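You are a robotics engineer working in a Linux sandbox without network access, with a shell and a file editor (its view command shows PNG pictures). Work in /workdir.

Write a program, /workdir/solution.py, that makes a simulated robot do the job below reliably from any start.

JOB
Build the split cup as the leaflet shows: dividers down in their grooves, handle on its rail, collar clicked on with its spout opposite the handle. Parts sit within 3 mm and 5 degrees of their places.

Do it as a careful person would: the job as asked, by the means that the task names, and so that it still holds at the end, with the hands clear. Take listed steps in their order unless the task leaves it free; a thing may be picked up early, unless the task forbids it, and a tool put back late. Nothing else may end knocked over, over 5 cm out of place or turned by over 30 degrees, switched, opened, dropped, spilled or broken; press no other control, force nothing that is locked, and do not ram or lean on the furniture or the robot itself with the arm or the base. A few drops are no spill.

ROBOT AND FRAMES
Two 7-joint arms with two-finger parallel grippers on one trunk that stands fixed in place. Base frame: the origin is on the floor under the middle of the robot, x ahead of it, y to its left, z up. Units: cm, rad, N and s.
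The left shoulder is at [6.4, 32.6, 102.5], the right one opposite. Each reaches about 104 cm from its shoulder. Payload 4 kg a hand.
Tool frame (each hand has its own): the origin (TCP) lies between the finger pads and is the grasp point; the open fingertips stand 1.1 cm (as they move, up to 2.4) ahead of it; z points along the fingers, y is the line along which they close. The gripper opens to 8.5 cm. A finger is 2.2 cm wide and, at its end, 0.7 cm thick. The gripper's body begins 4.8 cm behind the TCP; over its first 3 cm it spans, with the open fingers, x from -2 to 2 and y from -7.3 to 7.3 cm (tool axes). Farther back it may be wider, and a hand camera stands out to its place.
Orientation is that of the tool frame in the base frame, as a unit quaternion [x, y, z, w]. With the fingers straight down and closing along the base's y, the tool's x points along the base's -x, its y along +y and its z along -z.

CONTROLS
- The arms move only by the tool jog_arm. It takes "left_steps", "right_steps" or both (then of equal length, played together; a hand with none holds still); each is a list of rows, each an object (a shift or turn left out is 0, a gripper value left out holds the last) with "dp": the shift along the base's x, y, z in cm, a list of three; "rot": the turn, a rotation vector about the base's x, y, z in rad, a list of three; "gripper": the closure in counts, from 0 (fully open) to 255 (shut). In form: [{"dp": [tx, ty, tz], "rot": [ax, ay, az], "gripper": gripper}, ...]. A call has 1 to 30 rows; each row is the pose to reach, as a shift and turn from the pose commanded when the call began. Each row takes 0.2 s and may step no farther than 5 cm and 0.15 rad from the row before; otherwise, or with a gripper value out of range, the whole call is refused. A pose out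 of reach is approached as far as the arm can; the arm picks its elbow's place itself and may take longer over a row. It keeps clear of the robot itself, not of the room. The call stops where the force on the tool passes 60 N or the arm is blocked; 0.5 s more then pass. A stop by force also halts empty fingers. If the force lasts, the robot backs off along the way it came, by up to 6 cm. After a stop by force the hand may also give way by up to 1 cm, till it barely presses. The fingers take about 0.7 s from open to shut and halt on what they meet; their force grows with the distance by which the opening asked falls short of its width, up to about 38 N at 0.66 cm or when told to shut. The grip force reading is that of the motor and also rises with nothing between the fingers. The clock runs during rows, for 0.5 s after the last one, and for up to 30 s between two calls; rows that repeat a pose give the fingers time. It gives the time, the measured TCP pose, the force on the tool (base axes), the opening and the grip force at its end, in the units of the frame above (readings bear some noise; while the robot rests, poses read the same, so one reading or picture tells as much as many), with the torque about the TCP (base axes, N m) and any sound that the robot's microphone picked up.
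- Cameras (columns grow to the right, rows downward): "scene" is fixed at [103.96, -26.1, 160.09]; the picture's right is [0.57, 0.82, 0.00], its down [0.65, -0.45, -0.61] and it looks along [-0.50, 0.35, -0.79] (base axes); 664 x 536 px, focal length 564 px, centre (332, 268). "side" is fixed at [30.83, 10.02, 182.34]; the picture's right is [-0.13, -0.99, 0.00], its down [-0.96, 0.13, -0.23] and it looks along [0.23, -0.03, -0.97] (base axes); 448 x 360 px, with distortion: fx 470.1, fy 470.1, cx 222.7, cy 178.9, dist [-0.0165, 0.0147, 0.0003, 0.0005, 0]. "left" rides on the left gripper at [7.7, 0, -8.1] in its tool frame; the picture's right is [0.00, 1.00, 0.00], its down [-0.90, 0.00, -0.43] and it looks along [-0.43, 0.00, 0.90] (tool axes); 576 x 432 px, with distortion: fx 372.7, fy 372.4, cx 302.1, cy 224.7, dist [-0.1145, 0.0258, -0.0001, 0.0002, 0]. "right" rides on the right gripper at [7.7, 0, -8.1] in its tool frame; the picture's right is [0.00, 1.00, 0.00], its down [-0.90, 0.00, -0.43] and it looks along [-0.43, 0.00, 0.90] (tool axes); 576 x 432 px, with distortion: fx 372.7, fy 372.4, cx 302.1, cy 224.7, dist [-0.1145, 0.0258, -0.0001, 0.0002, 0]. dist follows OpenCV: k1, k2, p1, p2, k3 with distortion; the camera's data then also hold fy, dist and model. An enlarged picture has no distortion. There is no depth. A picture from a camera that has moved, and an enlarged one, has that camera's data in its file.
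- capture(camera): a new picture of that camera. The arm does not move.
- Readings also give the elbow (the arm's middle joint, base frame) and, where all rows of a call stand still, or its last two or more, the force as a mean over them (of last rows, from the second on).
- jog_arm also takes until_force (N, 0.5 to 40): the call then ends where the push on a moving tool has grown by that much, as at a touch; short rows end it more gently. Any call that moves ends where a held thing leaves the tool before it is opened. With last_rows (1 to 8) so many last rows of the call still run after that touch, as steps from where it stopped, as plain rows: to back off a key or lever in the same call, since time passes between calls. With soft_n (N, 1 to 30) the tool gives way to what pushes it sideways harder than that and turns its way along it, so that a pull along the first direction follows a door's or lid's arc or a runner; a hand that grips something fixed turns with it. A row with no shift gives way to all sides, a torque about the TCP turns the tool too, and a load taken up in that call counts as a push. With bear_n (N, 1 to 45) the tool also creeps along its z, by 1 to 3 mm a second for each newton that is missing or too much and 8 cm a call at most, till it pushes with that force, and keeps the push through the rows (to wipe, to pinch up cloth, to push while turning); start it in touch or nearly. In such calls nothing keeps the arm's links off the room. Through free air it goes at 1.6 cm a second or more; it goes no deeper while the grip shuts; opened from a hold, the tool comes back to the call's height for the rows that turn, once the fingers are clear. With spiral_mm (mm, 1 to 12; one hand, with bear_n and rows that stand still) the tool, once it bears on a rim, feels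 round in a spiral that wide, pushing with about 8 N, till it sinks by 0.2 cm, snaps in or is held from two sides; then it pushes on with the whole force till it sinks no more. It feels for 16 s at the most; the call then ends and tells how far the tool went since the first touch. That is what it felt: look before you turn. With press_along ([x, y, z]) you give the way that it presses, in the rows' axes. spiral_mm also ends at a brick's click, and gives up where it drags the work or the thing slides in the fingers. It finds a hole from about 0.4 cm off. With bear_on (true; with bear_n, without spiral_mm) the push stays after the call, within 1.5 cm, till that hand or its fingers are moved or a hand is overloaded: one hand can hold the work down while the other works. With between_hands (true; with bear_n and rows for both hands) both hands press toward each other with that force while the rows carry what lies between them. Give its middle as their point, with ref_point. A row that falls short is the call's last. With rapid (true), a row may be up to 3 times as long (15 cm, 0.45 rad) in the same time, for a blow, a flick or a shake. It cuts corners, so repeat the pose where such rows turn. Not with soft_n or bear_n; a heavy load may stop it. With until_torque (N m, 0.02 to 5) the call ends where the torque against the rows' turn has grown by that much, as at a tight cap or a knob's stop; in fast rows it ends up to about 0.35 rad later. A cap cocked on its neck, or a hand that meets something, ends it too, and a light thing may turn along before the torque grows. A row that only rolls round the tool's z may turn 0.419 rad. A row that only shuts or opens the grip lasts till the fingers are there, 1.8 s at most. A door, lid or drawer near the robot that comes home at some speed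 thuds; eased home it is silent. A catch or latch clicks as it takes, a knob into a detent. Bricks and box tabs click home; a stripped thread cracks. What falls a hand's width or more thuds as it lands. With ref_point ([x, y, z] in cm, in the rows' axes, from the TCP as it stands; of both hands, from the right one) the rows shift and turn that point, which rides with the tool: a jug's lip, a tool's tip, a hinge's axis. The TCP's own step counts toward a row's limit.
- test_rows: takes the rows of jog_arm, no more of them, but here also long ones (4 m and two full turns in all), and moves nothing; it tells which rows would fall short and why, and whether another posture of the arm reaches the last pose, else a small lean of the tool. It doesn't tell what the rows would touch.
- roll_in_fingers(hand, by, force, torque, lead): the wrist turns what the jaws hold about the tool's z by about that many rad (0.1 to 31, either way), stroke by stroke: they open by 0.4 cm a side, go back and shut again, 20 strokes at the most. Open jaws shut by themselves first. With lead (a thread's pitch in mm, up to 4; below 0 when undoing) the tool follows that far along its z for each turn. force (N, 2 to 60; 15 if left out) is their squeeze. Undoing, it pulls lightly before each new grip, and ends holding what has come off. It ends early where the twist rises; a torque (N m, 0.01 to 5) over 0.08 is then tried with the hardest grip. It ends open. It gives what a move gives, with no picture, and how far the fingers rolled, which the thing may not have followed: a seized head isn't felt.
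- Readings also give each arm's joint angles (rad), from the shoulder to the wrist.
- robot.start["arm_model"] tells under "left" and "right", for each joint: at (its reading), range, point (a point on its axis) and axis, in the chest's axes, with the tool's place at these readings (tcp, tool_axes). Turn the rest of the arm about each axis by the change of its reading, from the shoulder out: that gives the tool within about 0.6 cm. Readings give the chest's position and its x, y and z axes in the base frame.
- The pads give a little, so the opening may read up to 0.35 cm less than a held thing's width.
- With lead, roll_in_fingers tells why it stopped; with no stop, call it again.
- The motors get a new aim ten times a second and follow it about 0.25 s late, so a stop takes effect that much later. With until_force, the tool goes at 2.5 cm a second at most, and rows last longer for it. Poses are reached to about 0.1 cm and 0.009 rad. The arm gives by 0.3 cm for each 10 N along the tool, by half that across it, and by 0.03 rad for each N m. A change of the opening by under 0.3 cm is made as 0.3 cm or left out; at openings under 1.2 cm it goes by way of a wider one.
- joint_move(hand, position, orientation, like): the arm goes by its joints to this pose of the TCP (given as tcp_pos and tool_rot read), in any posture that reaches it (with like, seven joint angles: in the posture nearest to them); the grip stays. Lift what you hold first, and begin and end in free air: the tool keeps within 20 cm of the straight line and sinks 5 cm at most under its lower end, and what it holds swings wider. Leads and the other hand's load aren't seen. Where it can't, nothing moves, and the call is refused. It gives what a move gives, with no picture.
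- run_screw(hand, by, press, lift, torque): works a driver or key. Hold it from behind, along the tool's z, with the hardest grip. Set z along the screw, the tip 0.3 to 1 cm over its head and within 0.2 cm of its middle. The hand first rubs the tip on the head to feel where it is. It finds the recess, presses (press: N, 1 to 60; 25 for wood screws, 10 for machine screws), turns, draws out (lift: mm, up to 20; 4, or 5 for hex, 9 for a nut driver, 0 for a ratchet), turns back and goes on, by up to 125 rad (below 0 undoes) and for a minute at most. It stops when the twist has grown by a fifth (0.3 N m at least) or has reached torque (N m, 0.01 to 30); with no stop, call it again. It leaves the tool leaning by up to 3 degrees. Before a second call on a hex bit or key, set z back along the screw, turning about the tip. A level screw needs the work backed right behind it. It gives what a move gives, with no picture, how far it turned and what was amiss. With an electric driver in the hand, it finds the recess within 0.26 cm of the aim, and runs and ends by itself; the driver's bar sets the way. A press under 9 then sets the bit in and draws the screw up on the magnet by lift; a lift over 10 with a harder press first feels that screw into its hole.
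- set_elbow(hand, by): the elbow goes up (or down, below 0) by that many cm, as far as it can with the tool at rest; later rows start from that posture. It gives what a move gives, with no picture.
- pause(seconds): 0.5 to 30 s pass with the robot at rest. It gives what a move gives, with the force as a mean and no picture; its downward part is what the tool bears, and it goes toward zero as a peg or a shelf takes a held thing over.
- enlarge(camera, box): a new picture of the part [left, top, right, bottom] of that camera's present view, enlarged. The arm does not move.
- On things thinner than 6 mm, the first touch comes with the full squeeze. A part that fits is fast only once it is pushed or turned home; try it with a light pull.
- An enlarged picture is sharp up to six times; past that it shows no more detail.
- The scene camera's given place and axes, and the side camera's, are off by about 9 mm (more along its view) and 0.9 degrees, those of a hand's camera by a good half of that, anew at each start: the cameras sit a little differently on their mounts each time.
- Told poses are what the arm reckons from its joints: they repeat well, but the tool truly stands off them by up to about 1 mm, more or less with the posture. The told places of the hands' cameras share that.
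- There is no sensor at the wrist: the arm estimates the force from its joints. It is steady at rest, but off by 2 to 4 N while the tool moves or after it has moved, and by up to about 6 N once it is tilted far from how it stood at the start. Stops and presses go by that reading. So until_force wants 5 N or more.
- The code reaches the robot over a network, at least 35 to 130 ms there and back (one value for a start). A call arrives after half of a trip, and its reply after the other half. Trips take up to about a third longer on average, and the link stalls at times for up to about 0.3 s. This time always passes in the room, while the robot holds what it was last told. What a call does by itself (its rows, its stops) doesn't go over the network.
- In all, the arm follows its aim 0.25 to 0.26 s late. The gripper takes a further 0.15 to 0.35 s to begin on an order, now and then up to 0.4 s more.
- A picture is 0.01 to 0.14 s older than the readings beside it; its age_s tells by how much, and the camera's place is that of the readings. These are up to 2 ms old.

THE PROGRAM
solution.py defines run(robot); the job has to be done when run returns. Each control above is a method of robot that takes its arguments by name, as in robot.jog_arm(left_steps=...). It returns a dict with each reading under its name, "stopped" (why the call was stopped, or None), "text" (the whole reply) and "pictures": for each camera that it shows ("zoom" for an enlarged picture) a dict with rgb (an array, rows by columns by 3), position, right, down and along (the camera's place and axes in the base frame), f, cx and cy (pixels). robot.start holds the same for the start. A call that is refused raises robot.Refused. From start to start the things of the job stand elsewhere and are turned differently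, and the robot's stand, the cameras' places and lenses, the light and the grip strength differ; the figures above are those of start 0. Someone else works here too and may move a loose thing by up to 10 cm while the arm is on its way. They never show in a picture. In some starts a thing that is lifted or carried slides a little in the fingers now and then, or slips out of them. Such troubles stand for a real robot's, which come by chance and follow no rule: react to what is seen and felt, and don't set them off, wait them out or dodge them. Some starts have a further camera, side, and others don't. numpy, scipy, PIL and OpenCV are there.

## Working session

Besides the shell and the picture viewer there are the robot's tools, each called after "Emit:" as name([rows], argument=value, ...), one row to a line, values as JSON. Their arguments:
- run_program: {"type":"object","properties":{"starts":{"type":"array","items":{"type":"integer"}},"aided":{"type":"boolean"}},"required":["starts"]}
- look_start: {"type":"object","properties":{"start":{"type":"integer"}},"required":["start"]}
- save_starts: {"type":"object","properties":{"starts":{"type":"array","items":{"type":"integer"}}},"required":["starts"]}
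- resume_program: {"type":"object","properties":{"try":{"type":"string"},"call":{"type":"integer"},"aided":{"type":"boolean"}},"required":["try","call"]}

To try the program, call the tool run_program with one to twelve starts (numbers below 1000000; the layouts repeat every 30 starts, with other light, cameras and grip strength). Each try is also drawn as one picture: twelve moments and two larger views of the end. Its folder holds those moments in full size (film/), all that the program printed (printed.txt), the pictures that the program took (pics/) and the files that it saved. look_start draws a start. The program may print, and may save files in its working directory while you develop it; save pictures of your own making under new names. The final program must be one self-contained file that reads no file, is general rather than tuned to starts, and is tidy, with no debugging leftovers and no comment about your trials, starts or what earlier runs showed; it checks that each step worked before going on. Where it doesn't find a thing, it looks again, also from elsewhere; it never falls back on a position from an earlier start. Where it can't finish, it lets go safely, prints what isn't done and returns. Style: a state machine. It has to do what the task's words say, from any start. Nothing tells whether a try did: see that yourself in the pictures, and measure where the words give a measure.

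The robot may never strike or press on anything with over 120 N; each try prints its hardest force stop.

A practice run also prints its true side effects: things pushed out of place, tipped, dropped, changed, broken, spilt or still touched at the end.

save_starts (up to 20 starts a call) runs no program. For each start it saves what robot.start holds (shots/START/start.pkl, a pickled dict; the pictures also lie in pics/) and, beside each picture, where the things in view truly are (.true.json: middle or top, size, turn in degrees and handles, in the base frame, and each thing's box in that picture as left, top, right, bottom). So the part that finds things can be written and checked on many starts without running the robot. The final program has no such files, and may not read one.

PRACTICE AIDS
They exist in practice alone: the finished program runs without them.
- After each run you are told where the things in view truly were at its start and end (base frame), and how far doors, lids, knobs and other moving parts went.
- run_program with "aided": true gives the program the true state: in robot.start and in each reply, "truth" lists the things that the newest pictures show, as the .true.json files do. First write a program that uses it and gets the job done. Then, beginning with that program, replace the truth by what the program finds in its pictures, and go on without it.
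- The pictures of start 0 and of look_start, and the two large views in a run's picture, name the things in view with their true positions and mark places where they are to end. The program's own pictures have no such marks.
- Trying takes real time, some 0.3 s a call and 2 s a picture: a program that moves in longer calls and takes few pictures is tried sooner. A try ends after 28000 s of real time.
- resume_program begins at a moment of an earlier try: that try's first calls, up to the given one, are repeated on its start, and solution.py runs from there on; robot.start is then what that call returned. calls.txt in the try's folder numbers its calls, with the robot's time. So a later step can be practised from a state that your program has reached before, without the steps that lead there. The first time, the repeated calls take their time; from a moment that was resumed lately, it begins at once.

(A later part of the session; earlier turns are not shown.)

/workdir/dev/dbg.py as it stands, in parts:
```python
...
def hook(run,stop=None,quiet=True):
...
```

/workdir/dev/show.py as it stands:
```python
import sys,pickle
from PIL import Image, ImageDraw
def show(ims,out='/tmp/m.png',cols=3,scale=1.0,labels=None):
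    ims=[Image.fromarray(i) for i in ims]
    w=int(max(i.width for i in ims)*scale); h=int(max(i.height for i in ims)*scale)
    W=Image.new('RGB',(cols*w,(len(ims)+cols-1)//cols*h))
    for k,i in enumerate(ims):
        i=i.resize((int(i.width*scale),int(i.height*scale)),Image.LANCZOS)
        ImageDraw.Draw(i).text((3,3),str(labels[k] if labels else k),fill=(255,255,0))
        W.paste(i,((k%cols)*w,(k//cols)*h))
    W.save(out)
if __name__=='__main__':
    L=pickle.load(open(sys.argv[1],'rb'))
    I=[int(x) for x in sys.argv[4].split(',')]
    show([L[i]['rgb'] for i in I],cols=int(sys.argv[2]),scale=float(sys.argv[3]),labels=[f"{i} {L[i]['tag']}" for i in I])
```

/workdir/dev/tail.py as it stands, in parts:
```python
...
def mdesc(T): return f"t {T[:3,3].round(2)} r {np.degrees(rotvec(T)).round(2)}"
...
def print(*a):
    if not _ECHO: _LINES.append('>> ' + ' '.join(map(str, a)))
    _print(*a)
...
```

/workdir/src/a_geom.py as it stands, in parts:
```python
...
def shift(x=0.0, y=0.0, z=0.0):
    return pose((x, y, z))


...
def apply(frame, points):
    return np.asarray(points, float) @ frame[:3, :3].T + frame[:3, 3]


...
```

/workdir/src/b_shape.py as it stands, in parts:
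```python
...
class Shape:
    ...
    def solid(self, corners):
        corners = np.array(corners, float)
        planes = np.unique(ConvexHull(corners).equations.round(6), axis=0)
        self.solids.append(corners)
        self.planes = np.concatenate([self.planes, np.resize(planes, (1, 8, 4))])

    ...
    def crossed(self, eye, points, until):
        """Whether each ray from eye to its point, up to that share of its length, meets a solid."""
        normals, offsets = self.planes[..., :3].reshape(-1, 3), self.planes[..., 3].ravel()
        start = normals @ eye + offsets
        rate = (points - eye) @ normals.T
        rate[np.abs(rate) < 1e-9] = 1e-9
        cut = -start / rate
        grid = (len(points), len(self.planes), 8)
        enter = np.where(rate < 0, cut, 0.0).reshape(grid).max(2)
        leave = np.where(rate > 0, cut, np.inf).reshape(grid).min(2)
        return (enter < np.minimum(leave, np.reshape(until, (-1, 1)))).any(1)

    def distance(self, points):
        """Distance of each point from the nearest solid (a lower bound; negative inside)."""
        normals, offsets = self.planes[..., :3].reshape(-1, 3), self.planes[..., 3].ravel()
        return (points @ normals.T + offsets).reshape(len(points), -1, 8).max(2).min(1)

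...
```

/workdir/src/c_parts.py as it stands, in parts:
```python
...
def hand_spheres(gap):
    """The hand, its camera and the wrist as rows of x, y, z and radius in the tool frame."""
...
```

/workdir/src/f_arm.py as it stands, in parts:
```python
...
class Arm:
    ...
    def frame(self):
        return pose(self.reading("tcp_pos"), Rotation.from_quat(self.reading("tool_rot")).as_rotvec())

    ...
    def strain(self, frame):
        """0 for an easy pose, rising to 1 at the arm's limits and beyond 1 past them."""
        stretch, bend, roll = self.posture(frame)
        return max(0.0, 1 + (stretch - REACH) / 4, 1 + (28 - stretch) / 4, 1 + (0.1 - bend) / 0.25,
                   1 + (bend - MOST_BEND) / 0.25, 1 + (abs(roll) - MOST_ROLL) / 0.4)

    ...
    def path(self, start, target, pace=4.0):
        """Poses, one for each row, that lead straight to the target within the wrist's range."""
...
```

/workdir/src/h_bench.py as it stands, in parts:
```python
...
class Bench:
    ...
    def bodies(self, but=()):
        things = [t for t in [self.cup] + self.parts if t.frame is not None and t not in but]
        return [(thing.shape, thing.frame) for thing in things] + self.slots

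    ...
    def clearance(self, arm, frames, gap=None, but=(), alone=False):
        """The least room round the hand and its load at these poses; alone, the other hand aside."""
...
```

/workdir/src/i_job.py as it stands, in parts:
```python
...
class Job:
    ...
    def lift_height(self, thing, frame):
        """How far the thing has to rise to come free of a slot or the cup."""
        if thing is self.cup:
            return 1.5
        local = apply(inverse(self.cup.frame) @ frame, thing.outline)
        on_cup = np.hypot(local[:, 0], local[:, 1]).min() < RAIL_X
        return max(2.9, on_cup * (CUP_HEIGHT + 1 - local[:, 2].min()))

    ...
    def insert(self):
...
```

```bash
cd /workdir && cat src/d_fit.py src/e_find.py
```

```text
# ---------------------------------------------------------------- pictures and model fitting

class View:
    """An undistorted picture with its camera's told pose and the bodies that may hide things."""

    def __init__(self, picture, mount, blockers=()):
        axes = np.stack([picture["right"], picture["down"], picture["along"]], 1)
        self.told = pose(picture["position"], rotvec(axes))
        self.rgb = np.asarray(picture["rgb"], np.float32)
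        self.f = picture["f"]
        self.centre = np.array([picture["cx"], picture["cy"]]) - 0.5
        self.mount = mount
        self.play = np.zeros(6)
        self.looseness = 1.0
        self.blockers = list(blockers)
        self.layers = {}

    @property
    def camera(self):
        return self.told @ self.mount.error @ pose(self.play[:3], self.play[3:])

    def pixels(self, local):
        return self.centre + self.f * local[..., :2] / np.maximum(local[..., 2:], 0.1)

    def project(self, points):
        return self.pixels(apply(inverse(self.camera), points))

    def ray(self, pixel):
        return unit(self.camera[:3, :3] @ np.r_[(pixel - self.centre) / self.f, 1.0])

    def inside(self, pixels, margin=3):
        size = np.array(self.rgb.shape[1::-1])
        return ((pixels > margin) & (pixels < size - 1 - margin)).all(-1)

    def layer(self, channel, blur):
        key = (tuple(channel), blur)
        if key not in self.layers:
            self.layers[key] = cv2.GaussianBlur(self.rgb @ channel, (0, 0), blur)
        return self.layers[key]

    def unblocked(self, points, owner):
        return in_sight(self.camera[:3, 3], points, [b for b in self.blockers if b[0] is not owner])


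def in_sight(eye, points, bodies):
    """Whether each point is clear of all (shape, frame) bodies as seen from the eye."""
    clear = np.ones(len(points), bool)
    for shape, frame in bodies:
        back = inverse(frame)
        clear &= ~shape.crossed(apply(back, eye), apply(back, points), 0.995)
    return clear


class Mount:
    """How a camera truly sits relative to its told pose, and how it sees white."""

    def __init__(self):
        self.error = np.eye(4)
        self.white = None


def lookup(image, pixels):
    pixels = pixels.astype(np.float32)
    return cv2.remap(image, pixels[..., 0], pixels[..., 1], cv2.INTER_LINEAR,
                     borderMode=cv2.BORDER_REPLICATE)


def visible_edges(shape, frame, view, groups=None):
    """Edge samples in sight: their points (shape frame), picture normals and whether signed.

    A signed normal points to the darker side, or on an outline away from the thing.
    """
    local = inverse(view.camera) @ frame
    eye = inverse(local)[:3, 3]
    index = np.arange(len(shape.points))
    if groups is not None:
        index = index[np.isin(shape.groups, groups)]
    points, tangents, radii = shape.points[index], shape.tangents[index], shape.radii[index]
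    reach = np.linalg.norm(points - eye, axis=1)
    across = np.cross((points - eye) / reach[:, None], tangents)
    openness = np.linalg.norm(across, axis=1)
    across /= np.maximum(openness, 1e-6)[:, None]
    keep = (openness > 0.15) & view.inside(view.pixels(apply(local, points)))
    if shape.outline_only:
        plus = shape.crossed(eye, points + across * 0.015, 9)
        keep &= plus != shape.crossed(eye, points - across * 0.015, 9)
        across[plus] *= -1
        points = points + across * radii[:, None]
        keep &= ~shape.crossed(eye, points + across * 0.15, 9)
        signed = np.ones(len(points), bool)
    else:
        side = (across * shape.dark_sides[index]).sum(1)
        across[side < 0] *= -1
        signed = side != 0
        keep &= ~(shape.crossed(eye, points + across * 0.03, 1 - 0.15 / reach)
                  & shape.crossed(eye, points - across * 0.03, 1 - 0.15 / reach))
    keep &= view.unblocked(apply(frame, points), shape)
    points, tangents, across = points[keep], tangents[keep], across[keep]
    here = view.pixels(apply(local, points))
    along = view.pixels(apply(local, points + 0.01 * tangents)) - here
    normals = along[:, ::-1] * [1, -1] / np.linalg.norm(along, axis=1, keepdims=True)
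    outward = view.pixels(apply(local, points + 0.01 * across)) - here
    normals *= np.where((normals * outward).sum(1) < 0, -1, 1)[:, None]
    return points, normals, signed[keep]


def edge_profiles(shape, view, pixels, normals, signed, reach, blur):
    """Edge strength at whole-pixel steps from -reach to reach along each normal."""
    steps = np.arange(-reach - 1, reach + 2)[None, :, None]
    line = pixels[:, None] + normals[:, None] * steps
    along = (normals[:, ::-1] * [1, -1])[:, None] * max(1.5, blur)
    image = view.layer(shape.channel, blur)
    values = sum(lookup(image, line + k * along) for k in (-1, 0, 1)) / 3
    fall = (values[:, :-2] - values[:, 2:]) * blur
    return np.where(signed[:, None], np.maximum(fall, 0), np.abs(fall))


class Matches:
    """For each edge sample seen in a view, the strongest picture edges within `span` cm."""

    def __init__(self, shape, frame, view, span, groups):
        self.view = view
        self.points, self.normals, signed = visible_edges(shape, frame, view, groups)
        self.scale = view.f / np.linalg.norm(frame[:3, 3] - view.camera[:3, 3])
        if len(self.points) == 0:
            return
        reach = max(4, round(span * self.scale))
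        pixels = view.project(apply(frame, self.points))
        blur = 1.0 if reach < 12 else 1.6
        strength = edge_profiles(shape, view, pixels, self.normals, signed, reach, blur)
        before, middle, after = strength[:, :-2], strength[:, 1:-1], strength[:, 2:]
        floor = 6.0 if shape.outline_only else 1.5
        peaks = np.where((middle >= before) & (middle > after) & (middle > floor), middle, 0)
        exact = np.arange(1 - reach, reach) + 0.5 * (before - after) / np.minimum(
            before - 2 * middle + after, -1e-6)
        best = np.argsort(-peaks, 1)[:, :3]
        peaks = np.take_along_axis(peaks, best, 1)
        self.targets = (pixels * self.normals).sum(1)[:, None] + np.take_along_axis(exact, best, 1)
        self.targets[peaks == 0] = 1e6
        self.trust = peaks / (peaks[:, :1] + floor)

    def misses(self, local, width):
        """Distance in pixels from each sample to its likeliest edge, and a weight for it."""
        miss = (self.view.pixels(local) * self.normals).sum(1)[:, None] - self.targets
        weight = self.trust / (1 + (miss / width) ** 2) ** 2
        pick = weight.argmax(1)[:, None]
        return np.take_along_axis(miss, pick, 1)[:, 0], np.take_along_axis(weight, pick, 1)[:, 0]


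FREE = (3.0, 3.0, 3.0, 0.5, 0.5, 0.5)
UPRIGHT = (3.0, 3.0, 3.0, 1e-4, 1e-4, 0.05)
UNTURNED = (3.0, 3.0, 3.0, 1e-4, 1e-4, 1e-4)
TILTED = (3.0, 3.0, 3.0, 0.3, 0.3, 1e-4)
TOLD_SPREAD = (0.025, 0.025, 0.025, 5e-4, 5e-4, 5e-4)
MOUNT_SPREAD = (0.5, 0.5, 0.5, 0.008, 0.008, 0.008)
DAMPING = 2000.0


def fit(shape, views, guess, spread=FREE, spans=(0.8, 0.4, 0.2, 0.1), groups=None, pivot=None,
        mount=None, register=False):
    """Pose of the shape that lays its edges on those in the pictures, and the share that agree.

    `spread` is how far the pose may differ from the guess, along and about the axes of `pivot`
    (a frame in the shape). Each picture's told pose has a little play, which `register` keeps.
    With `mount`, that camera's mounting error is fitted too.
    """
    pivot = np.eye(4) if pivot is None else pivot
    frame, agreement = guess @ pivot, 0.0
    for span in spans:
        slack = np.repeat([30 if mount and span > 0.3 else 1, 1], 3)
        told = [TOLD_SPREAD * slack * view.looseness for view in views]
        firmness = np.concatenate([spread, MOUNT_SPREAD] + told) ** -2.0
        found = [Matches(shape, frame @ inverse(pivot), view, span, groups) for view in views]
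        for narrowing in (0.7, 0.5, 0.35, 0.25, 0.25):
            drift = inverse(guess @ pivot) @ frame
            error = mount.error if mount else np.eye(4)
            state = np.concatenate([drift[:3, 3], rotvec(drift), error[:3, 3], rotvec(error)]
                                   + [view.play for view in views])
            matrix, slope = np.diag(firmness), firmness * state
            agreeing = seen = 0
            for k, match in enumerate(found):
                if len(match.points) == 0:
                    continue
                points = apply(inverse(pivot), match.points)
                to_camera = inverse(match.view.camera) @ frame
                local = apply(to_camera, points)
                miss, weight = match.misses(local, max(1.2, narrowing * span * match.scale))
                agreeing += (np.abs(miss) < max(1.3, 0.04 * match.scale)).sum()
                seen += len(miss)
                by_point = np.c_[match.normals, -(match.normals * local[:, :2]).sum(1) / local[:, 2]]
                by_point *= match.view.f / local[:, 2:]
                by_shift = by_point @ to_camera[:3, :3]
                by_camera = -np.c_[by_point, np.cross(local, by_point)]
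                rows = np.zeros((len(miss), len(state)))
                rows[:, :6] = np.c_[by_shift, np.cross(points, by_shift)]
                rows[:, 6:12] = by_camera * (match.view.mount is mount)
                rows[:, 12 + 6 * k:18 + 6 * k] = by_camera
                matrix += rows.T @ (rows * weight[:, None])
                slope += rows.T @ (miss * weight)
            matrix[range(3, 6), range(3, 6)] += DAMPING
            step = -np.linalg.solve(matrix, slope)
            frame = frame @ pose(step[:3], step[3:6])
            for view, change in zip(views, step[12:].reshape(-1, 6)):
                view.play = view.play + change
            if mount:
                mount.error = mount.error @ pose(step[6:9], step[9:12])
            agreement = agreeing / max(seen, 20 * len(views))
    for view in views:
        if register:
            view.told, view.looseness = view.camera @ inverse(view.mount.error), 0.3
        view.play = np.zeros(6)
    return frame @ inverse(pivot), agreement


def edge_score(shape, frame, views, groups=None, blur=1.0):
    """Mean edge strength under the visible edges of the shape at this pose."""
    values = [np.zeros(1)]
    for view in views:
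        points, normals, signed = visible_edges(shape, frame, view, groups)
        if len(points):
            pixels = view.project(apply(frame, points))
            strength = edge_profiles(shape, view, pixels, normals, signed, 0, blur)
            values.append(np.sqrt(strength[:, 0]))
    return np.concatenate(values).mean()


def best_turn(shape, frame, views, groups, turns, blur=1.5):
    """The pose, turned about its own z, at which these edges show most strongly."""
    return max((frame @ spin(z=turn) for turn in turns),
               key=lambda turned: edge_score(shape, turned, views, groups, blur))


# ---------------------------------------------------------------- finding things

def tint_mask(view, tint):
    """The pixels of a colour, judged against the white of the table."""
    if "tints" not in view.layers:
        logs = np.log(cv2.GaussianBlur(view.rgb, (0, 0), 0.8) + 4)
        light = logs.mean(2)
        pale = (light > np.percentile(light, 55)) & (np.ptp(logs, axis=2) < 0.35) & (light < 5.5)
        if view.mount.white is None:
            view.mount.white = np.median(logs[pale], 0)
        view.layers["tints"] = logs - view.mount.white
    logs = view.layers["tints"]
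    red, blue, light = logs[..., 0] - logs[..., 1], logs[..., 2] - logs[..., 1], logs.mean(2)
    if tint == "teal":
        mask = (red < -0.33) & (blue > -0.1) & (blue < 0.35)
    elif tint == "pink":
        mask = (red > 0.55) & (blue > 0.1) & (red > blue)
    elif tint == "purple":
        mask = (blue > 0.35) & (blue > red + 0.2) & (red > -0.05)
    elif tint == "grey":
        mask = (blue - red > 0.04) & (np.abs(red + 0.1) < 0.12) & (light < -0.25) & (light > -1.9)
        mask = ndimage.binary_opening(ndimage.binary_closing(mask, iterations=1), iterations=1)
    else:
        mask = (blue - red < -0.3) & (blue < -0.15)
    return mask


def open_pixels(view):
    """The pixels in which the camera's own fingers are not in the way."""
    if "open" not in view.layers:
        mask = np.ones(view.rgb.shape[:2], np.uint8)
        shape, frame = view.blockers[0]
        for corners in shape.solids:
            local = apply(inverse(view.camera) @ frame, corners)
            if local[:, 2].min() > 0.5:
                cv2.fillConvexPoly(mask, cv2.convexHull(view.pixels(local).astype(np.int32)), 0)
        view.layers["open"] = cv2.erode(mask, np.ones((15, 15), np.uint8)).astype(np.float32)
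    return view.layers["open"]


class Grid:
    """Square cells over a level area; the first index runs along x."""

    def __init__(self, low, high, cell):
        self.low, self.cell = np.array(low[:2], float), cell
        self.size = np.ceil((np.array(high[:2]) - self.low) / cell).astype(int) + 1
        self.x, self.y = self.low[:, None, None] + cell * np.indices(self.size)

    def warp(self, view, image, z):
        """What the view shows of the level plane at height z; 0 outside the picture."""
        cells = np.array([[0, self.cell, self.low[0]], [self.cell, 0, self.low[1]], [0, 0, z], [0, 0, 1]])
        lens = np.array([[view.f, 0, view.centre[0]], [0, view.f, view.centre[1]], [0, 0, 1]])
        return cv2.warpPerspective(image, lens @ (inverse(view.camera) @ cells)[:3], self.size[::-1],
                                   flags=cv2.INTER_LINEAR | cv2.WARP_INVERSE_MAP)

    def blend(self, views, images, z, doubt):
        """The mean over the views that see each cell, less where few of them do."""
        total = sum(self.warp(v, image * open_pixels(v), z) for v, image in zip(views, images))
        return total / (sum(self.warp(v, open_pixels(v), z) for v in views) + doubt)

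    def peak(self, score):
        index = np.unravel_index(score.argmax(), score.shape)
        return float(score[index]), self.x[index], self.y[index]


def find_leaflet(pairs):
    """The sloping plane of the leaflet's print as (normal toward the robot, offset), or None."""
    sift, points = cv2.SIFT_create(), []
    for pair in pairs:
        (marks_a, codes_a), (marks_b, codes_b) = [
            sift.detectAndCompute(v.rgb.mean(2).astype(np.uint8), open_pixels(v).astype(np.uint8))
            for v in pair]
        if min(len(marks_a), len(marks_b)) < 2:
            continue
        eye_a, eye_b = (view.camera[:3, 3] for view in pair)
        for best, second in cv2.BFMatcher().knnMatch(codes_a, codes_b, k=2):
            rays = np.c_[pair[0].ray(marks_a[best.queryIdx].pt), -pair[1].ray(marks_b[best.trainIdx].pt)]
            depth = np.linalg.lstsq(rays, eye_b - eye_a, rcond=None)[0]
            meets = np.linalg.norm(rays @ depth - (eye_b - eye_a)) < 0.5 and 15 < depth[0] < 100
            if best.distance < 0.8 * second.distance and meets:
                points.append(eye_a + rays[:, 0] * depth[0])
    if len(points) < 25:
        return None
    points, chance, inliers = np.array(points), np.random.default_rng(0), []
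    for a, b, c in points[chance.integers(len(points), size=(3000, 3))]:
        normal = unit(np.cross(b - a, c - a))
        if abs(normal[0]) > 0.6:
            inliers = max(inliers, points[np.abs((points - a) @ normal) < 0.7], key=len)
    if len(inliers) < 25:
        return None
    middle = inliers.mean(0)
    normal = np.linalg.svd(inliers - middle, full_matrices=False)[2][2]
    normal *= -np.sign(normal[0])
    return normal, -normal @ middle


def find_rim(views, grid, heights):
    """Score and middle of the likeliest sharp ring of the cup's size that is darker inside."""
    reach = round((CUP_INNER + 1.5) / grid.cell)
    offsets = np.indices((2 * reach + 1,) * 2) - reach
    radii = np.maximum(np.hypot(*offsets), 1)
    sharp, soft = (np.exp(-0.5 * ((radii * grid.cell - CUP_INNER) / w) ** 2) for w in (0.15, 0.6))
    kernels = (offsets / radii * (sharp / sharp.sum() - 0.8 * soft / soft.sum())).astype(np.float32)
    greys = [np.log(cv2.GaussianBlur(view.rgb.mean(2), (0, 0), 0.7) + 4) for view in views]
    found = []
    for z in heights:
        total = seen = 0
        for view, grey in zip(views, greys):
            valid = ndimage.minimum_filter(grid.warp(view, open_pixels(view), z), 3)
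            slope = np.array(np.gradient(grid.warp(view, grey, z)))
            slope *= valid / (np.hypot(*slope) + 0.05)
            score = sum(cv2.filter2D(s, -1, kernel) for s, kernel in zip(slope, kernels))
            total, seen = total + ndimage.maximum_filter(score, 5), seen + valid
        value, x, y = grid.peak(cv2.blur(total, (3, 3)) / (cv2.blur(seen, (reach, reach)) + 1))
        found.append((value, np.array([x, y, z])))
    return max(found, key=lambda entry: entry[0])


def find_table_edge(views, grid, z):
    """The x of the long line where the picture turns lighter toward the things."""
    slopes = []
    for view in views:
        valid = ndimage.minimum_filter(grid.warp(view, open_pixels(view), z), 5) > 0.99
        slope = np.gradient(grid.warp(view, np.log(view.rgb[..., 2] + 4), z), axis=0)
        slopes.append(np.percentile(np.where(valid, slope, 0), 40, axis=1))
    strength = np.sum(np.maximum(slopes, 0), 0)
    return grid.x[np.flatnonzero(strength > 0.35 * strength.max())[-1], 0]


def fill_boards(wood):
    """The mask with each large patch filled to the rectangle round it and the rest left out."""
    filled = np.zeros(wood.shape, np.uint8)
    patches, count = ndimage.label(ndimage.binary_opening(wood, iterations=2))
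    for label in range(1, count + 1):
        cells = np.argwhere(patches == label)[:, ::-1].astype(np.int32)
        if len(cells) > 150:
            cv2.fillConvexPoly(filled, cv2.boxPoints(cv2.minAreaRect(cells)).round().astype(np.int32), 1)
    return filled > 0


def search(shape, tint, rests, views, grid, allowed=True):
    """Resting poses, best first with their scores, at which the shape's edges meet colour borders.

    `rests` are the ways of lying about the grid's origin; each is tried at every turn and cell.
    """
    middle = np.r_[grid.x.mean(), grid.y.mean(), rests[0][2, 3]]
    nearness = []
    for view in views:
        mask = tint_mask(view, tint)
        border = mask & ~ndimage.binary_erosion(mask, border_value=1)
        width = 1.3 * grid.cell * view.f / np.linalg.norm(middle - view.camera[:3, 3])
        distance = cv2.distanceTransform((~border).astype(np.uint8), cv2.DIST_L2, 3)
        nearness.append(1 / (1 + (np.minimum(distance, 500) / width) ** 2))
    points = shape.points[::max(1, len(shape.points) // 80)]
    pad, levels, found = math.ceil(np.linalg.norm(points, axis=1).max() / grid.cell) + 1, {}, []
    wide = Grid(grid.low - pad * grid.cell, grid.low + (grid.size + pad) * grid.cell, grid.cell)
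    for rest, turn in itertools.product(rests, np.arange(0, 2 * math.pi, rad(10))):
        frame, score = spin(z=turn) @ rest, np.zeros(grid.size, np.float32)
        for x, y, z in np.round(apply(frame, points) / grid.cell).astype(int) + (pad, pad, 0):
            if z not in levels:
                levels[z] = wide.blend(views, nearness, z * grid.cell, doubt=0.5)
            score += levels[z][x:x + grid.size[0], y:y + grid.size[1]]
        value, x, y = grid.peak(score * allowed / len(points))
        found.append((value, shift(x, y) @ frame))
    return sorted(found, key=lambda entry: -entry[0])
```

```bash
cd /workdir && cat dev/tail.py dev/dbg.py dev/replay.py dev/build.sh dev/moves.py dev/lay.py; ls runs; cat runs/013_start30/notes.txt
```

```text
# ======================= development only =======================
import pickle as _pickle, time as _time, traceback as _tb
np.set_printoptions(suppress=True, precision=2, linewidth=170)
def desc(T): return f"{T[:3,3].round(2)} yaw {math.degrees(heading_of(T[:3,0])):.1f} tilt {math.degrees(angle_between(T[:3,2],UP)):.1f}"
def mdesc(T): return f"t {T[:3,3].round(2)} r {np.degrees(rotvec(T)).round(2)}"
class _Rec:
    def __init__(s, robot):
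        s.r = robot; s.Refused = robot.Refused; s.start = robot.start; s.log = []; s.n = 0; s.truth = {}; s.pics = 0
        s.see(robot.start)
    def see(s, r):
        for t in r.get('truth') or []:
            s.truth.setdefault(t['name'], [])
        for n in {t['name'] for t in r.get('truth') or []}: s.truth[n] = [t for t in r['truth'] if t['name'] == n]
    def __getattr__(s, name):
        def f(**kw):
            s.n += 1
            try: r = getattr(s.r, name)(**kw)
            except s.r.Refused as e:
                s.log.append((name, kw, str(e))); raise
            s.see(r)
            s.log.append((name, kw, {**r, 'pictures': {k: {a: b for a, b in v.items() if a != 'rgb'} for k, v in r.get('pictures', {}).items()}}))
            odd = [l for l in r['text'].split('\n') if not l.startswith(('left_', 'right_', 'chest', 't:', 'taken')) and 'joints allow' not in l and 'times; it has' not in l]
            if odd: note('   !', name, [o[:150] for o in odd])
            return r
        return f
_REC = None
_LINES = []
_ECHO = False
_print = print
def print(*a):
    if not _ECHO: _LINES.append('>> ' + ' '.join(map(str, a)))
    _print(*a)
def note(*a):
    _LINES.append(' '.join(map(str, (f'[{_REC.n}]' if _REC else '', *a))))
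    if _ECHO: print(_LINES[-1])
def off(thing, frame):
    name = {'cup': 'white split cup', 'teal divider': 'wide teal divider', 'pink divider': 'narrow pink divider', 'handle': 'purple cup handle', 'collar': 'grey spout collar'}[thing.name]
    T = _REC.truth.get(name) if _REC else None
    if not T: return ''
    c = apply(frame, thing.middle); t = min(T, key=lambda t: np.linalg.norm(c - t['centre']))
    dy = (math.degrees(heading_of(frame[:3, 0])) - t.get('yaw', 0) + (0 if thing.name == 'collar' else 180)) % 360 - 180
    if 'div' in thing.name: dy = (dy + 90) % 180 - 90
    return f"<off {(c - t['centre']).round(2)} {dy:.1f} true tilt {t.get('tilt')}>"
_run = run
def run(robot):
    global _REC, _ECHO
    _ECHO = type(robot).__name__ == 'Replay'
    _REC = _Rec(robot); t = _time.process_time()
    try: _run(_REC)
    finally:
        print('cpu', round(_time.process_time() - t))
        if not _ECHO:
            _pickle.dump((robot.start, _REC.log), open('rec.pkl', 'wb')); open('notes.txt', 'w').write('\n'.join(_LINES) + '\n')
"""python3 dev/dbg.py RUN CALL: replays up to CALL, and hooks fit() to keep its arguments."""
import sys; sys.path.insert(0,'/workdir/dev')
from replay import *
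from show import show
import cv2,io,contextlib,copy
def hook(run,stop=None,quiet=True):
    G=load(); fits=[]; f0=G['fit']
    def fit(shape,views,guess,*a,**k):
        pre=[(v.told.copy(),v.mount.error.copy()) for v in views]
        r=f0(shape,views,guess,*a,**k)
        fits.append(dict(n=G['_REC'].n,shape=shape,views=list(views),guess=guess,a=a,k=k,frame=r[0],ag=r[1],pre=pre,post=[v.camera.copy() for v in views])); return r
    G['fit']=fit; R=Replay(run,stop); J=G['Job']; i0=J.__init__
    def init(s,robot): i0(s,robot); G['job']=s
    J.__init__=init
    buf=io.StringIO()
    try:
        with contextlib.redirect_stdout(buf) if quiet else contextlib.nullcontext(): G['run'](R)
    except End as e: print(e)
    G['fit']=f0; G['out']=buf.getvalue()
    return G,fits
def overlay(G,view,shape,frames,cam=None,groups=None):
    im=view.rgb.astype(np.uint8).copy(); told=view.told
    if cam is not None: view.told=cam@np.linalg.inv(view.mount.error)
    for frame,col in zip(frames,((0,255,0),(255,0,0),(0,0,255))):
        p,n,i=G['visible_edges'](shape,frame,view,groups)
        for q in view.project(G['apply'](frame,p)): cv2.circle(im,(int(round(q[0]*16)),int(round(q[1]*16))),20,col,-1,cv2.LINE_AA,4)
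    view.told=told
    return im
def draw(G,fits,cols=3,scale=1.0):
    ims=[];lab=[]
    for f in fits:
        for v,c in zip(f['views'],f['post']): ims.append(overlay(G,v,f['shape'],[f['frame']],c)); lab.append(f"{f['n']} {f['ag']:.2f}")
    show(ims,cols=cols,scale=scale,labels=lab)
if __name__=='__main__':
    ns=[int(x) for x in sys.argv[2].split(',')]
    G,fits=hook(sys.argv[1],max(ns))
    draw(G,[[f for f in fits if f['n']==n][-1] for n in ns],cols=int(sys.argv[3]) if len(sys.argv)>3 else 3,scale=float(sys.argv[4]) if len(sys.argv)>4 else 1.0)
"""Replays a recorded try against the present sources (as long as the calls stay the same)."""
import pickle,glob,sys,numpy as np
from PIL import Image
class Refused(Exception): pass
class End(BaseException): pass
class Replay:
    replay=True; Refused=Refused
    def __init__(s,run,stop=None):
        run=glob.glob(f'/workdir/runs/{run}*')[0]
        s.start,s.log=pickle.load(open(run+'/rec.pkl','rb')); s.i=0; s.stop=stop
        n=sum(len(r['pictures']) for _,_,r in s.log if isinstance(r,dict))
        s.files=sorted(glob.glob(run+'/pics/*.png'),key=lambda f:int(f.split('/')[-1].split('_')[0]))[-n:] if n else []; k=0
        for _,_,r in s.log:
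            if isinstance(r,dict):
                for p in r['pictures'].values(): p['file']=s.files[k]; k+=1
    def picture(s,n):
        p=list(s.log[n-1][2]['pictures'].values())[0]; return {**p,'rgb':np.array(Image.open(p['file']).convert('RGB'))}
    def readings(s,n):
        return next((r for _,_,r in s.log[:n][::-1] if isinstance(r,dict) and 't' in r),s.start)
    def __getattr__(s,name):
        def f(**kw):
            if s.i>=len(s.log) or s.i==s.stop: raise End('end')
            n,k,r=s.log[s.i]; s.i+=1
            if n!=name: raise End(f'diverged at call {s.i}: {name} for {n}')
            if isinstance(r,str): raise Refused(r)
            return {**r,'pictures':{c:s.picture(s.i) for c in r['pictures']}}
        return f
def load(*extra):
    G={}
    for f in sorted(glob.glob('/workdir/src/[a-z]_*.py'))+list(extra)+['/workdir/dev/tail.py']: exec(compile(open(f).read(),f,'exec'),G)
    return G
if __name__=='__main__':
    G=load(*sys.argv[3:])
    try: G['run'](Replay(sys.argv[1],int(sys.argv[2]) if len(sys.argv)>2 else None))
    except End as e: print(e)
#!/bin/bash
# dev/build.sh [extra files]: development build with recorder
cd /workdir; cat src/[a-z]_*.py "$@" dev/tail.py > solution.py; python3 -m py_compile solution.py && rm -rf __pycache__
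import sys; sys.path.insert(0,'/workdir/dev')
from replay import *
np.set_printoptions(suppress=True,precision=1)
def moves(run):
    R=Replay(run); seen={}
    for i,(n,k,r) in enumerate([('start',{},R.start)]+R.log):
        if not isinstance(r,dict): continue
        for t in r.get('truth') or []:
            if not any(w in t['name'] for w in('split cup','divider','handle','collar','board')): continue
            L=seen.setdefault(t['name'],[]); c=np.array(t['centre'])
            if L and min(np.linalg.norm(c-x) for x in L)>0.25:
                rd=R.readings(i); print(i,n,t['name'],c,t.get('yaw'),t.get('tilt'),'t',rd['t'],'L',np.array(rd['left_tcp_pos']),'R',np.array(rd['right_tcp_pos']))
            L.append(c)
moves(sys.argv[1])
import json,glob,pickle,numpy as np
def layout(s):
    th={}
    for f in glob.glob(f'/workdir/shots/{s}/pics/*.true.json'):
        for t in json.load(open(f))['things']:
            if 'size' in t: th[(t['name'],tuple(t['centre']))]=t
    return list(th.values())
def start(s): return pickle.load(open(f'/workdir/shots/{s}/start.pkl','rb'))
003_start0
004_start0
005_start1
006_start5
007_start0
008_start27
009_start30
009_start35
010_start63
010_start65
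010_start70
010_start72
010_start76
010_start78
010_start79
010_start81
010_start82
010_start84
010_start87
010_start89
011_start30
012_start30
013_start30
[0] STATE unfold None t 0.0
[2] STATE survey None t 9.2
[16] rim 0.3363274037837982 [64.6 11.8 84. ] (array([-0.86, -0.03,  0.51]), np.float64(23.82296318314157))
[16] coarse teal divider 0.61 [65.68 42.5  76.1 ] yaw -90.0 tilt 0.0 <off [-0.02  0.1  -0.83] 0.0 true tilt 0>
[16] coarse teal divider 0.61 [56.68 30.5  76.1 ] yaw 90.0 tilt 0.0 <off [-0.42 -0.3  -0.83] 0.0 true tilt 0>
[16] coarse pink divider 0.63 [65.18 30.5  76.1 ] yaw 90.0 tilt 0.0 <off [-0.42 -0.3  -0.83] 0.0 true tilt 0>
[16] coarse pink divider 0.59 [57.18 42.5  76.1 ] yaw -90.0 tilt 0.0 <off [-0.02  0.1  -0.83] 0.0 true tilt 0>
[16] coarse handle 0.53 [ 54.63 -15.01  76.1 ] yaw -70.0 tilt 0.0 <off [-0.52  0.2  -0.8 ] 10.0 true tilt 0>
[16] coarse collar 0.65 [ 67.42 -20.12  76.1 ] yaw 140.0 tilt 0.0 <off [-0.52  0.4  -0.84] -15.0 true tilt 9>
[16] table 75.5 edge 48.678327410546935 foot 72.07832741054693
[16] STATE measure_cup None t 26.0
[19] view 1.0 [64.64 11.31 75.98] yaw -0.0 tilt 0.0 t [ 0.01 -0.01  0.01] r [-0.37 -0.06 -0.08]
[21] view 1.0 [65.13 11.8  76.  ] yaw -0.0 tilt 0.0 t [0.25 0.33 0.47] r [-0.44  0.2  -0.28]
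[23] view 1.0 [65.27 11.6  75.71] yaw -0.0 tilt 0.0 t [0.01 0.18 0.72] r [-0.42  0.25 -0.29]
[27] view 1.0 [65.29 11.63 75.8 ] yaw 0.0 tilt 0.0 t [-0.05  0.33  0.64] r [-0.28  0.38 -0.43]
[31] view 0.99 [65.29 11.67 75.81] yaw 0.0 tilt 0.0 t [-0.09  0.38  0.62] r [-0.26  0.53 -0.56]
[35] view 1.0 [65.28 11.65 75.85] yaw 0.0 tilt 0.0 t [-0.04  0.33  0.57] r [-0.36  0.43 -0.38]
[37] view 1.0 [65.28 11.65 75.87] yaw 0.0 tilt 0.0 t [-0.03  0.31  0.57] r [-0.41  0.41 -0.36]
[37] rail [np.float64(1.24), np.float64(4.53)]
[37] mount left t [-0.05  0.32  0.57] r [-0.4   0.45 -0.41] 0.96 [65.28 11.65 75.87] yaw -109.1 tilt 0.0 <off [-0.01  0.01 -0.08] -0.1 true tilt 0>
[37] coarse teal divider 0.64 [57.29 31.   76.47] yaw 90.0 tilt 0.0 <off [ 0.19  0.2  -0.46] 0.0 true tilt 0>
[37] coarse teal divider 0.62 [65.79 42.5  76.47] yaw 90.0 tilt 0.0 <off [ 0.09  0.1  -0.46] 0.0 true tilt 0>
[37] coarse pink divider 0.64 [65.79 31.   76.47] yaw -90.0 tilt 0.0 <off [ 0.19  0.2  -0.46] 0.0 true tilt 0>
[37] coarse pink divider 0.6 [57.29 42.5  76.47] yaw -90.0 tilt 0.0 <off [ 0.09  0.1  -0.46] 0.0 true tilt 0>
[37] coarse handle 0.59 [ 55.29 -14.41  76.47] yaw -90.0 tilt 0.0 <off [-0.41  0.7  -0.43] -10.0 true tilt 0>
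[37] coarse collar 0.68 [ 68.13 -19.98  76.47] yaw 150.0 tilt 0.0 <off [ 0.09  0.4  -0.47] -5.0 true tilt 9>
[37] table 75.86747959834824 edge 49.294545095279105 foot 72.2945450952791
[37] STATE choose None t 55.3
[37] STATE plan_cup cup t 55.3
[37] STATE pick cup t 55.3
[37] plan left 0.0 grasp t [ 0.   -4.25  8.6 ] r [180.   0.   0.] goal [56.29  7.   75.87] yaw -115.0 tilt 0.0
[44] before grasp 0.94 t [ 0.03 -0.1  -0.11] r [0.02 0.03 0.05]
[56] gripped 0.4 28.6 [-0.4 -1.3  1. ]
[57] lifted 0.4 [-0.3 -2.5 -2.2]
[57] STATE set_down cup t 84.5
[59]    ! jog_arm ["stopped in row 8 (left hand): the force on the tool changed by as much as was asked; the commanded pose now lies on the row's line, as far along as th"]
[59] set down True t [ 0.01  0.11 -0.11] r [0.22 0.13 0.09] 0.4
[61] STATE choose cup t 91.1
[61] STATE measure_cup cup t 91.1
[66] view 0.99 [56.27  7.21 75.88] yaw -115.0 tilt 0.0 t [-0.01 -0.   -0.  ] r [-0.32 -0.09 -0.11]
[68] view 1.0 [56.73  6.93 75.8 ] yaw -115.0 tilt 0.0 t [-0.28  0.21  0.36] r [-0.3  -0.21 -0.03]
[70] view 1.0 [56.66  6.84 75.94] yaw -115.0 tilt 0.0 t [-0.4   0.29  0.18] r [-0.28 -0.17 -0.07]
[74] view 1.0 [56.67  6.81 76.06] yaw -115.0 tilt 0.0 t [-0.34  0.34  0.11] r [-0.34 -0.31  0.08]
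[78] view 0.99 [56.64  6.86 76.06] yaw -115.0 tilt 0.0 t [-0.44  0.31  0.11] r [-0.33 -0.06 -0.14]
[82] view 1.0 [56.66  6.87 76.03] yaw -115.0 tilt 0.0 t [-0.41  0.3   0.14] r [-0.32 -0.09 -0.06]
[84] view 1.0 [56.66  6.87 76.04] yaw -115.0 tilt 0.0 t [-0.41  0.29  0.13] r [-0.33 -0.09 -0.05]
[84] rail [np.float64(4.06), np.float64(1.27)]
[84] mount right t [-0.36  0.29  0.13] r [-0.33 -0.2   0.04] 0.95 [56.66  6.87 76.05] yaw -115.4 tilt 0.0 <off [-0.08  0.05  0.1 ] 0.6 true tilt 0>
[84] STATE choose cup t 119.1
[84] STATE locate teal divider t 119.1
[90] loose teal divider [np.float64(0.94), np.float64(0.26), np.float64(0.24), np.float64(0.05)] [57.16 30.89 76.77] yaw 89.6 tilt 0.4 <off [ 0.05  0.06 -0.16] -0.4 true tilt 0>
>> setback in locate: the teal divider cannot be taken as it lies
[90] STATE recover teal divider t 133.2
[90] STATE survey teal divider t 133.2
[104] rim 0.3845921456813812 [56.6   6.8  84.55] (array([-0.86, -0.03,  0.51]), np.float64(23.82296318314157))
[104] coarse teal divider 0.67 [57.5  31.   76.65] yaw -90.0 tilt 0.0 <off [ 0.4   0.2  -0.28] 0.0 true tilt 0>
[104] coarse teal divider 0.57 [66.   42.5  76.65] yaw -90.0 tilt 0.0 <off [ 0.3   0.1  -0.28] 0.0 true tilt 0>
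[104] coarse pink divider 0.69 [66.   31.   76.65] yaw -90.0 tilt 0.0 <off [ 0.4   0.2  -0.28] 0.0 true tilt 0>
[104] coarse pink divider 0.57 [57.5  42.5  76.65] yaw -90.0 tilt 0.0 <off [ 0.3   0.1  -0.28] 0.0 true tilt 0>
[104] coarse handle 0.61 [ 55.73 -14.93  76.65] yaw -80.0 tilt 0.0 <off [ 0.3   0.2  -0.25] -0.0 true tilt 0>
[104] coarse collar 0.7 [ 68.84 -20.48  76.65] yaw 150.0 tilt 0.0 <off [ 0.8  -0.1  -0.29] -5.0 true tilt 9>
[104] table 76.04927572854038 edge 49.00151032148512 foot 72.40151032148512
[104] STATE measure_cup teal divider t 155.2
[107] view 0.99 [56.7   6.76 75.88] yaw -115.4 tilt 0.0 t [-0.05  0.32  0.57] r [-0.4   0.45 -0.41]
[109] view 1.0 [56.73  6.74 75.87] yaw -115.4 tilt 0.0 t [-0.05  0.32  0.57] r [-0.4   0.45 -0.41]
[111] view 1.0 [56.74  6.75 75.9 ] yaw -115.4 tilt 0.0 t [-0.05  0.32  0.57] r [-0.4   0.45 -0.41]
[111] rail [np.float64(4.15), np.float64(0.64)]
[111] mount left t [-0.05  0.32  0.57] r [-0.4   0.45 -0.41] 0.97 [56.73  6.75 75.9 ] yaw -115.8 tilt 0.0 <off [-0.01 -0.06 -0.05] 0.2 true tilt 0>
[111] STATE choose teal divider t 166.2
[111] STATE locate teal divider t 166.2
[121] loose teal divider [np.float64(0.91), np.float64(0.32), np.float64(0.22), np.float64(0.22)] [57.15 30.82 76.66] yaw 89.6 tilt 0.2 <off [ 0.05 -0.   -0.26] -0.4 true tilt 0>
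>> setback in locate: the teal divider cannot be taken as it lies
[121] STATE recover teal divider t 190.4
[121] STATE survey teal divider t 190.4
[135] rim 0.36027371883392334 [56.6  6.8 84.4] (array([-0.86, -0.03,  0.51]), np.float64(23.82296318314157))
[135] coarse teal divider 0.69 [57.32 31.   76.5 ] yaw -90.0 tilt 0.0 <off [ 0.22  0.2  -0.42] 0.0 true tilt 0>
[135] coarse teal divider 0.6 [65.82 42.5  76.5 ] yaw 90.0 tilt 0.0 <off [ 0.12  0.1  -0.42] 0.0 true tilt 0>
[135] coarse pink divider 0.73 [65.82 31.   76.5 ] yaw -90.0 tilt 0.0 <off [ 0.22  0.2  -0.42] 0.0 true tilt 0>
[135] coarse pink divider 0.6 [57.32 42.5  76.5 ] yaw -90.0 tilt 0.0 <off [ 0.12  0.1  -0.42] 0.0 true tilt 0>
[135] coarse handle 0.63 [ 55.54 -14.93  76.5 ] yaw -80.0 tilt 0.0 <off [ 0.12  0.2  -0.4 ] -0.0 true tilt 0>
[135] coarse collar 0.7 [ 68.66 -20.48  76.5 ] yaw 150.0 tilt 0.0 <off [ 0.62 -0.1  -0.44] -5.0 true tilt 9>
[135] table 75.90257824325423 edge 49.315196439660994 foot 72.315196439661
[135] STATE measure_cup teal divider t 214.2
[138] view 0.99 [56.72  6.81 75.89] yaw -115.8 tilt 0.0 t [-0.05  0.32  0.57] r [-0.4   0.45 -0.41]
[140] view 1.0 [56.71  6.81 75.91] yaw -115.8 tilt 0.0 t [-0.05  0.32  0.57] r [-0.4   0.45 -0.41]
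[144] view 1.0 [56.72  6.81 75.89] yaw -115.8 tilt 0.0 t [-0.05  0.32  0.57] r [-0.4   0.45 -0.41]
[144] rail [np.float64(4.28), np.float64(1.52)]
[144] mount left t [-0.05  0.32  0.57] r [-0.4   0.45 -0.41] 0.98 [56.72  6.81 75.89] yaw -115.8 tilt 0.0 <off [-0.03 -0.   -0.06] 0.2 true tilt 0>
[144] STATE choose teal divider t 227.3
[144] STATE locate teal divider t 227.3
[155] loose teal divider [np.float64(0.93), np.float64(0.24), np.float64(0.25), np.float64(0.06)] [57.16 30.89 76.72] yaw 89.5 tilt 0.2 <off [ 0.05  0.08 -0.21] -0.5 true tilt 0>
>> setback in locate: the teal divider cannot be taken as it lies
[155] STATE give_up teal divider t 252.2
>> not done: teal divider, teal divider, pink divider, pink divider, handle, collar
>> cpu 29
```

```bash
cd /workdir && git add -A src dev >/dev/null 2>&1; git commit -qm "pipeline draft" 2>&1 | tail -1; cat > /tmp/d1.py <<'E'
import sys; sys.path.insert(0,'/workdir/dev')
from dbg import *
G,fits=hook('013',90)
J=G['job']; b=J.bench; part=J.thing
globals().update({k:G[k] for k in('shift','BACK_OFF','ABOVE','apply','hand_spheres','mdesc')})
print(part.name, G['desc'](part.frame), J.lift_height(part,part.frame))
arm=b.arms[0]
for g in part.grasps[:9]:
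    take=part.frame@g.frame
    fr=[take,take@shift(z=-4),shift(z=2.9)@take]
    print(mdesc(g.frame),[round(arm.strain(f),2) for f in fr],[round(b.clearance(arm,[f],g.opening,but=(part,),alone=True),2) for f in fr])
    for tw in part.twins:
        goal=J.cup.frame@part.seat@tw
        fr=[goal@g.held,shift(z=part.entry+3)@goal@g.held]
        print('     ',[round(arm.strain(f),2) for f in fr],[round(b.clearance(arm,[f],g.width+.9,but=(part,),alone=True),2) for f in fr], fr[0][:3,3])
print(b.leaflet)
E
python3 /tmp/d1.py
```

```text
bash: line 121: git: command not found
end
teal divider [57.16 30.89 76.77] yaw 89.6 tilt 0.4 2.9
t [-0.    0.   11.15] r [  0. 180.   0.] [0.0, 0.0, 0.0] [np.float64(3.6), np.float64(5.15), np.float64(5.14)]
      [0.0, 0.0] [np.float64(-1.59), np.float64(1.69)] [57.47  6.48 87.5 ]
      [0.0, 0.0] [np.float64(-1.59), np.float64(1.69)] [57.47  6.48 87.5 ]
t [-0.    0.08 11.15] r [  0.   179.94  -4.71] [0.0, 0.0, 0.0] [np.float64(3.79), np.float64(5.51), np.float64(5.29)]
      [0.0, 0.0] [np.float64(-1.59), np.float64(1.69)] [57.47  6.48 87.5 ]
      [0.0, 0.0] [np.float64(-1.59), np.float64(1.69)] [57.47  6.48 87.5 ]
t [-0.   -0.08 11.15] r [ -0.   179.94   4.71] [0.0, 0.0, 0.0] [np.float64(3.4), np.float64(4.8), np.float64(5.0)]
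      [0.0, 0.0] [np.float64(-1.59), np.float64(1.69)] [57.47  6.48 87.5 ]
      [0.0, 0.0] [np.float64(-1.59), np.float64(1.69)] [57.47  6.48 87.5 ]
t [ 0.26  0.   11.13] r [  -0. -170.   -0.] [0.0, 0.0, 0.0] [np.float64(3.52), np.float64(5.14), np.float64(5.14)]
      [0.0, 0.0] [np.float64(-1.59), np.float64(1.69)] [57.35  6.25 87.48]
      [0.0, 0.0] [np.float64(-1.59), np.float64(1.69)] [57.58  6.72 87.48]
t [ 0.26  0.08 11.12] r [  -0.39 -169.94    4.45] [0.0, 0.0, 0.0] [np.float64(3.7), np.float64(5.49), np.float64(5.29)]
      [0.0, 0.0] [np.float64(-1.59), np.float64(1.69)] [57.35  6.25 87.48]
      [0.0, 0.0] [np.float64(-1.59), np.float64(1.69)] [57.58  6.72 87.48]
t [ 0.26 -0.08 11.12] r [   0.39 -169.94   -4.45] [0.0, 0.0, 0.0] [np.float64(3.32), np.float64(4.79), np.float64(5.0)]
      [0.0, 0.0] [np.float64(-1.59), np.float64(1.69)] [57.35  6.25 87.48]
      [0.0, 0.0] [np.float64(-1.59), np.float64(1.69)] [57.58  6.72 87.48]
t [-0.26  0.   11.13] r [  0. 170.   0.] [0.0, 0.0, 0.0] [np.float64(3.5), np.float64(5.16), np.float64(5.15)]
      [0.0, 0.0] [np.float64(-1.59), np.float64(1.69)] [57.58  6.72 87.48]
      [0.0, 0.0] [np.float64(-1.59), np.float64(1.69)] [57.35  6.25 87.48]
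t [-0.26  0.08 11.12] r [ -0.39 169.94  -4.45] [0.0, 0.0, 0.0] [np.float64(3.69), np.float64(5.51), np.float64(5.29)]
      [0.0, 0.0] [np.float64(-1.59), np.float64(1.69)] [57.58  6.72 87.48]
      [0.0, 0.0] [np.float64(-1.59), np.float64(1.69)] [57.35  6.25 87.48]
t [-0.26 -0.08 11.12] r [  0.39 169.94   4.45] [0.0, 0.0, 0.0] [np.float64(3.3), np.float64(4.81), np.float64(5.01)]
      [0.0, 0.0] [np.float64(-1.59), np.float64(1.69)] [57.58  6.72 87.48]
      [0.0, 0.0] [np.float64(-1.59), np.float64(1.69)] [57.35  6.25 87.48]
(array([-0.86, -0.03,  0.51]), np.float64(23.82296318314157))
```

```bash
cd /workdir && cat >> /tmp/d1.py <<'E'
g=part.grasps[0]; goal=J.cup.frame@part.seat
sp=hand_spheres(g.width+.9); pts=apply(goal@g.held,sp[:,:3])
for shape,frame in b.bodies((part,)):
    d=shape.distance(apply(np.linalg.inv(frame),pts))-sp[:,3]; i=d.argmin(); print(G['desc'](frame),d[i].round(2),sp[i])
from scipy.spatial import ConvexHull
for t in [b.cup]+b.parts:
    print(t.name,[len(np.unique(ConvexHull(c).equations.round(6),axis=0)) for c in t.shape.solids])
print([len(np.unique(ConvexHull(c).equations.round(6),axis=0)) for c in G['hand_shape'](2).solids])
E
python3 /tmp/d1.py | tail -16
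```

```text
      [0.0, 0.0] [np.float64(-1.59), np.float64(1.69)] [57.35  6.25 87.48]
(array([-0.86, -0.03,  0.51]), np.float64(23.82296318314157))
[56.66  6.87 76.05] yaw -115.4 tilt 0.0 -1.59 [  0.    0.  -12.    4.7]
[65.79 42.5  76.47] yaw 90.0 tilt 0.0 21.55 [ 8.2  0.  -9.2  3.1]
[57.29 42.5  76.47] yaw -90.0 tilt 0.0 22.44 [ 8.2  0.  -9.2  3.1]
[65.79 31.   76.47] yaw -90.0 tilt 0.0 10.94 [ 8.2  0.  -9.2  3.1]
[ 55.29 -14.41  76.47] yaw -90.0 tilt 0.0 15.74 [  0.    0.  -12.    4.7]
[ 68.13 -19.98  76.47] yaw 150.0 tilt 0.0 11.21 [ 0.    3.48 -4.5   1.8 ]
cup [6, 6, 6, 6, 6, 6, 6, 6, 6, 6, 6, 6, 6, 6, 6, 6, 6, 6, 6, 6, 6, 6, 6, 6, 6, 6, 6, 6, 6, 6, 6, 6, 6, 6, 6, 6, 6, 6, 6, 6, 6, 6, 6]
teal divider [6, 6]
teal divider [6, 6]
pink divider [6, 6]
pink divider [6, 6]
handle [6, 6, 6, 6, 6, 6, 6, 6]
collar [6, 6, 6, 6, 6, 6, 6, 6, 6, 6, 6, 6, 6, 6, 6, 6, 6, 6, 6, 6, 6, 6, 6, 6, 6, 6, 6, 6, 6, 6, 6, 6, 6, 6, 6, 6, 6, 6, 6, 6, 6, 6, 6, 6, 6, 6, 6, 6, 6, 6, 6]
[6, 6, 6, 6, 6]
```

```bash
cd /workdir && python3 - <<'E'
import re
p='src/b_shape.py'; s=open(p).read()
s=s.replace('''        normals, offsets = self.planes[..., :3].reshape(-1, 3), self.planes[..., 3].ravel()
        return (points @ normals.T + offsets).reshape(len(points), -1, 8).max(2).min(1)
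''','''        normals, offsets = self.planes[..., :3].reshape(-1, 3), self.planes[..., 3].ravel()
        by_faces = (points @ normals.T + offsets).reshape(len(points), -1, 8).max(2)
        low, high = np.array([(solid.min(0), solid.max(0)) for solid in self.solids]).swapaxes(0, 1)
        by_box = np.linalg.norm(points[:, None] - np.clip(points[:, None], low, high), axis=2)
        return np.where(by_box > 0, np.maximum(by_faces, by_box), by_faces).min(1)
''')
open(p,'w').write(s)
E
python3 /tmp/d1.py | head -8; mkdir -p bak; cp -r src bak/src_a; dev/build.sh
```

```text
diverged at call 21: jog_arm for enlargeTraceback (most recent call last):
  File "/tmp/d1.py", line 6, in <module>
    print(part.name, G['desc'](part.frame), J.lift_height(part,part.frame))
          ^^^^^^^^^
AttributeError: 'NoneType' object has no attribute 'name'
```

Emit:
run_program(starts=[30], aided=true)

```text
start 30: the program ran to its end; ended at 141 s after 86 calls; force stops 0; side effects: sc wide0 is still touched; picture: runs/014_start30/film.png
truly, at the start (base frame, cm): white split cup middle [65.1, 11.1, 80.2], turned -109.0 degrees; narrow pink divider middle [57.2, 42.4, 82.2], turned -90.0 degrees; wide teal divider middle [57.1, 30.8, 82.2], turned -90.0 degrees; wide teal divider middle [65.7, 42.4, 82.2], turned -90.0 degrees; narrow pink divider middle [65.6, 30.8, 82.2], turned -90.0 degrees; purple cup handle middle [55.7, -16.7, 79.4], turned -80.0 degrees; grey spout collar middle [67.2, -19.9, 78.2], turned -25.0 degrees; cup parts board middle [59.7, -12.1, 76.4], turned -89.0 degrees; divider stand middle [61.1, 36.6, 77.6], turned -90.0 degrees
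truly, at the end (base frame, cm): white split cup middle [56.0, 6.5, 80.2], turned -116.0 degrees; narrow pink divider middle [57.2, 42.4, 82.2], turned -90.0 degrees; wide teal divider middle [57.0, 6.8, 92.9], turned 64.0 degrees; wide teal divider middle [65.7, 42.4, 82.2], turned -90.0 degrees; narrow pink divider middle [65.6, 30.8, 82.2], turned -90.0 degrees; purple cup handle middle [55.7, -16.7, 79.4], turned -80.0 degrees; grey spout collar middle [67.2, -19.9, 78.2], turned -25.0 degrees; split cup leaflet middle [82.5, 12.0, 89.5], turned -90.0 degrees; cup parts board middle [59.7, -12.1, 76.4], turned -89.0 degrees; divider stand middle [61.1, 36.6, 77.6], turned -90.0 degrees; berry stir stick middle [97.3, 8.1, 83.1], turned -171.0 degrees; berry paint cup middle [97.6, 6.1, 80.6], turned -90.0 degrees; gold stir stick middle [98.1, -1.1, 83.1], turned -173.0 degrees
setback in align: the right arm did not get to [ 47.  11. 102.]
setback in survey: the right arm did not get to [ 47.   3. 115.]
setback in survey: the right arm did not get to [ 49.   6. 116.]
not done: teal divider, teal divider, pink divider, pink divider, handle, collar
cpu 12
```

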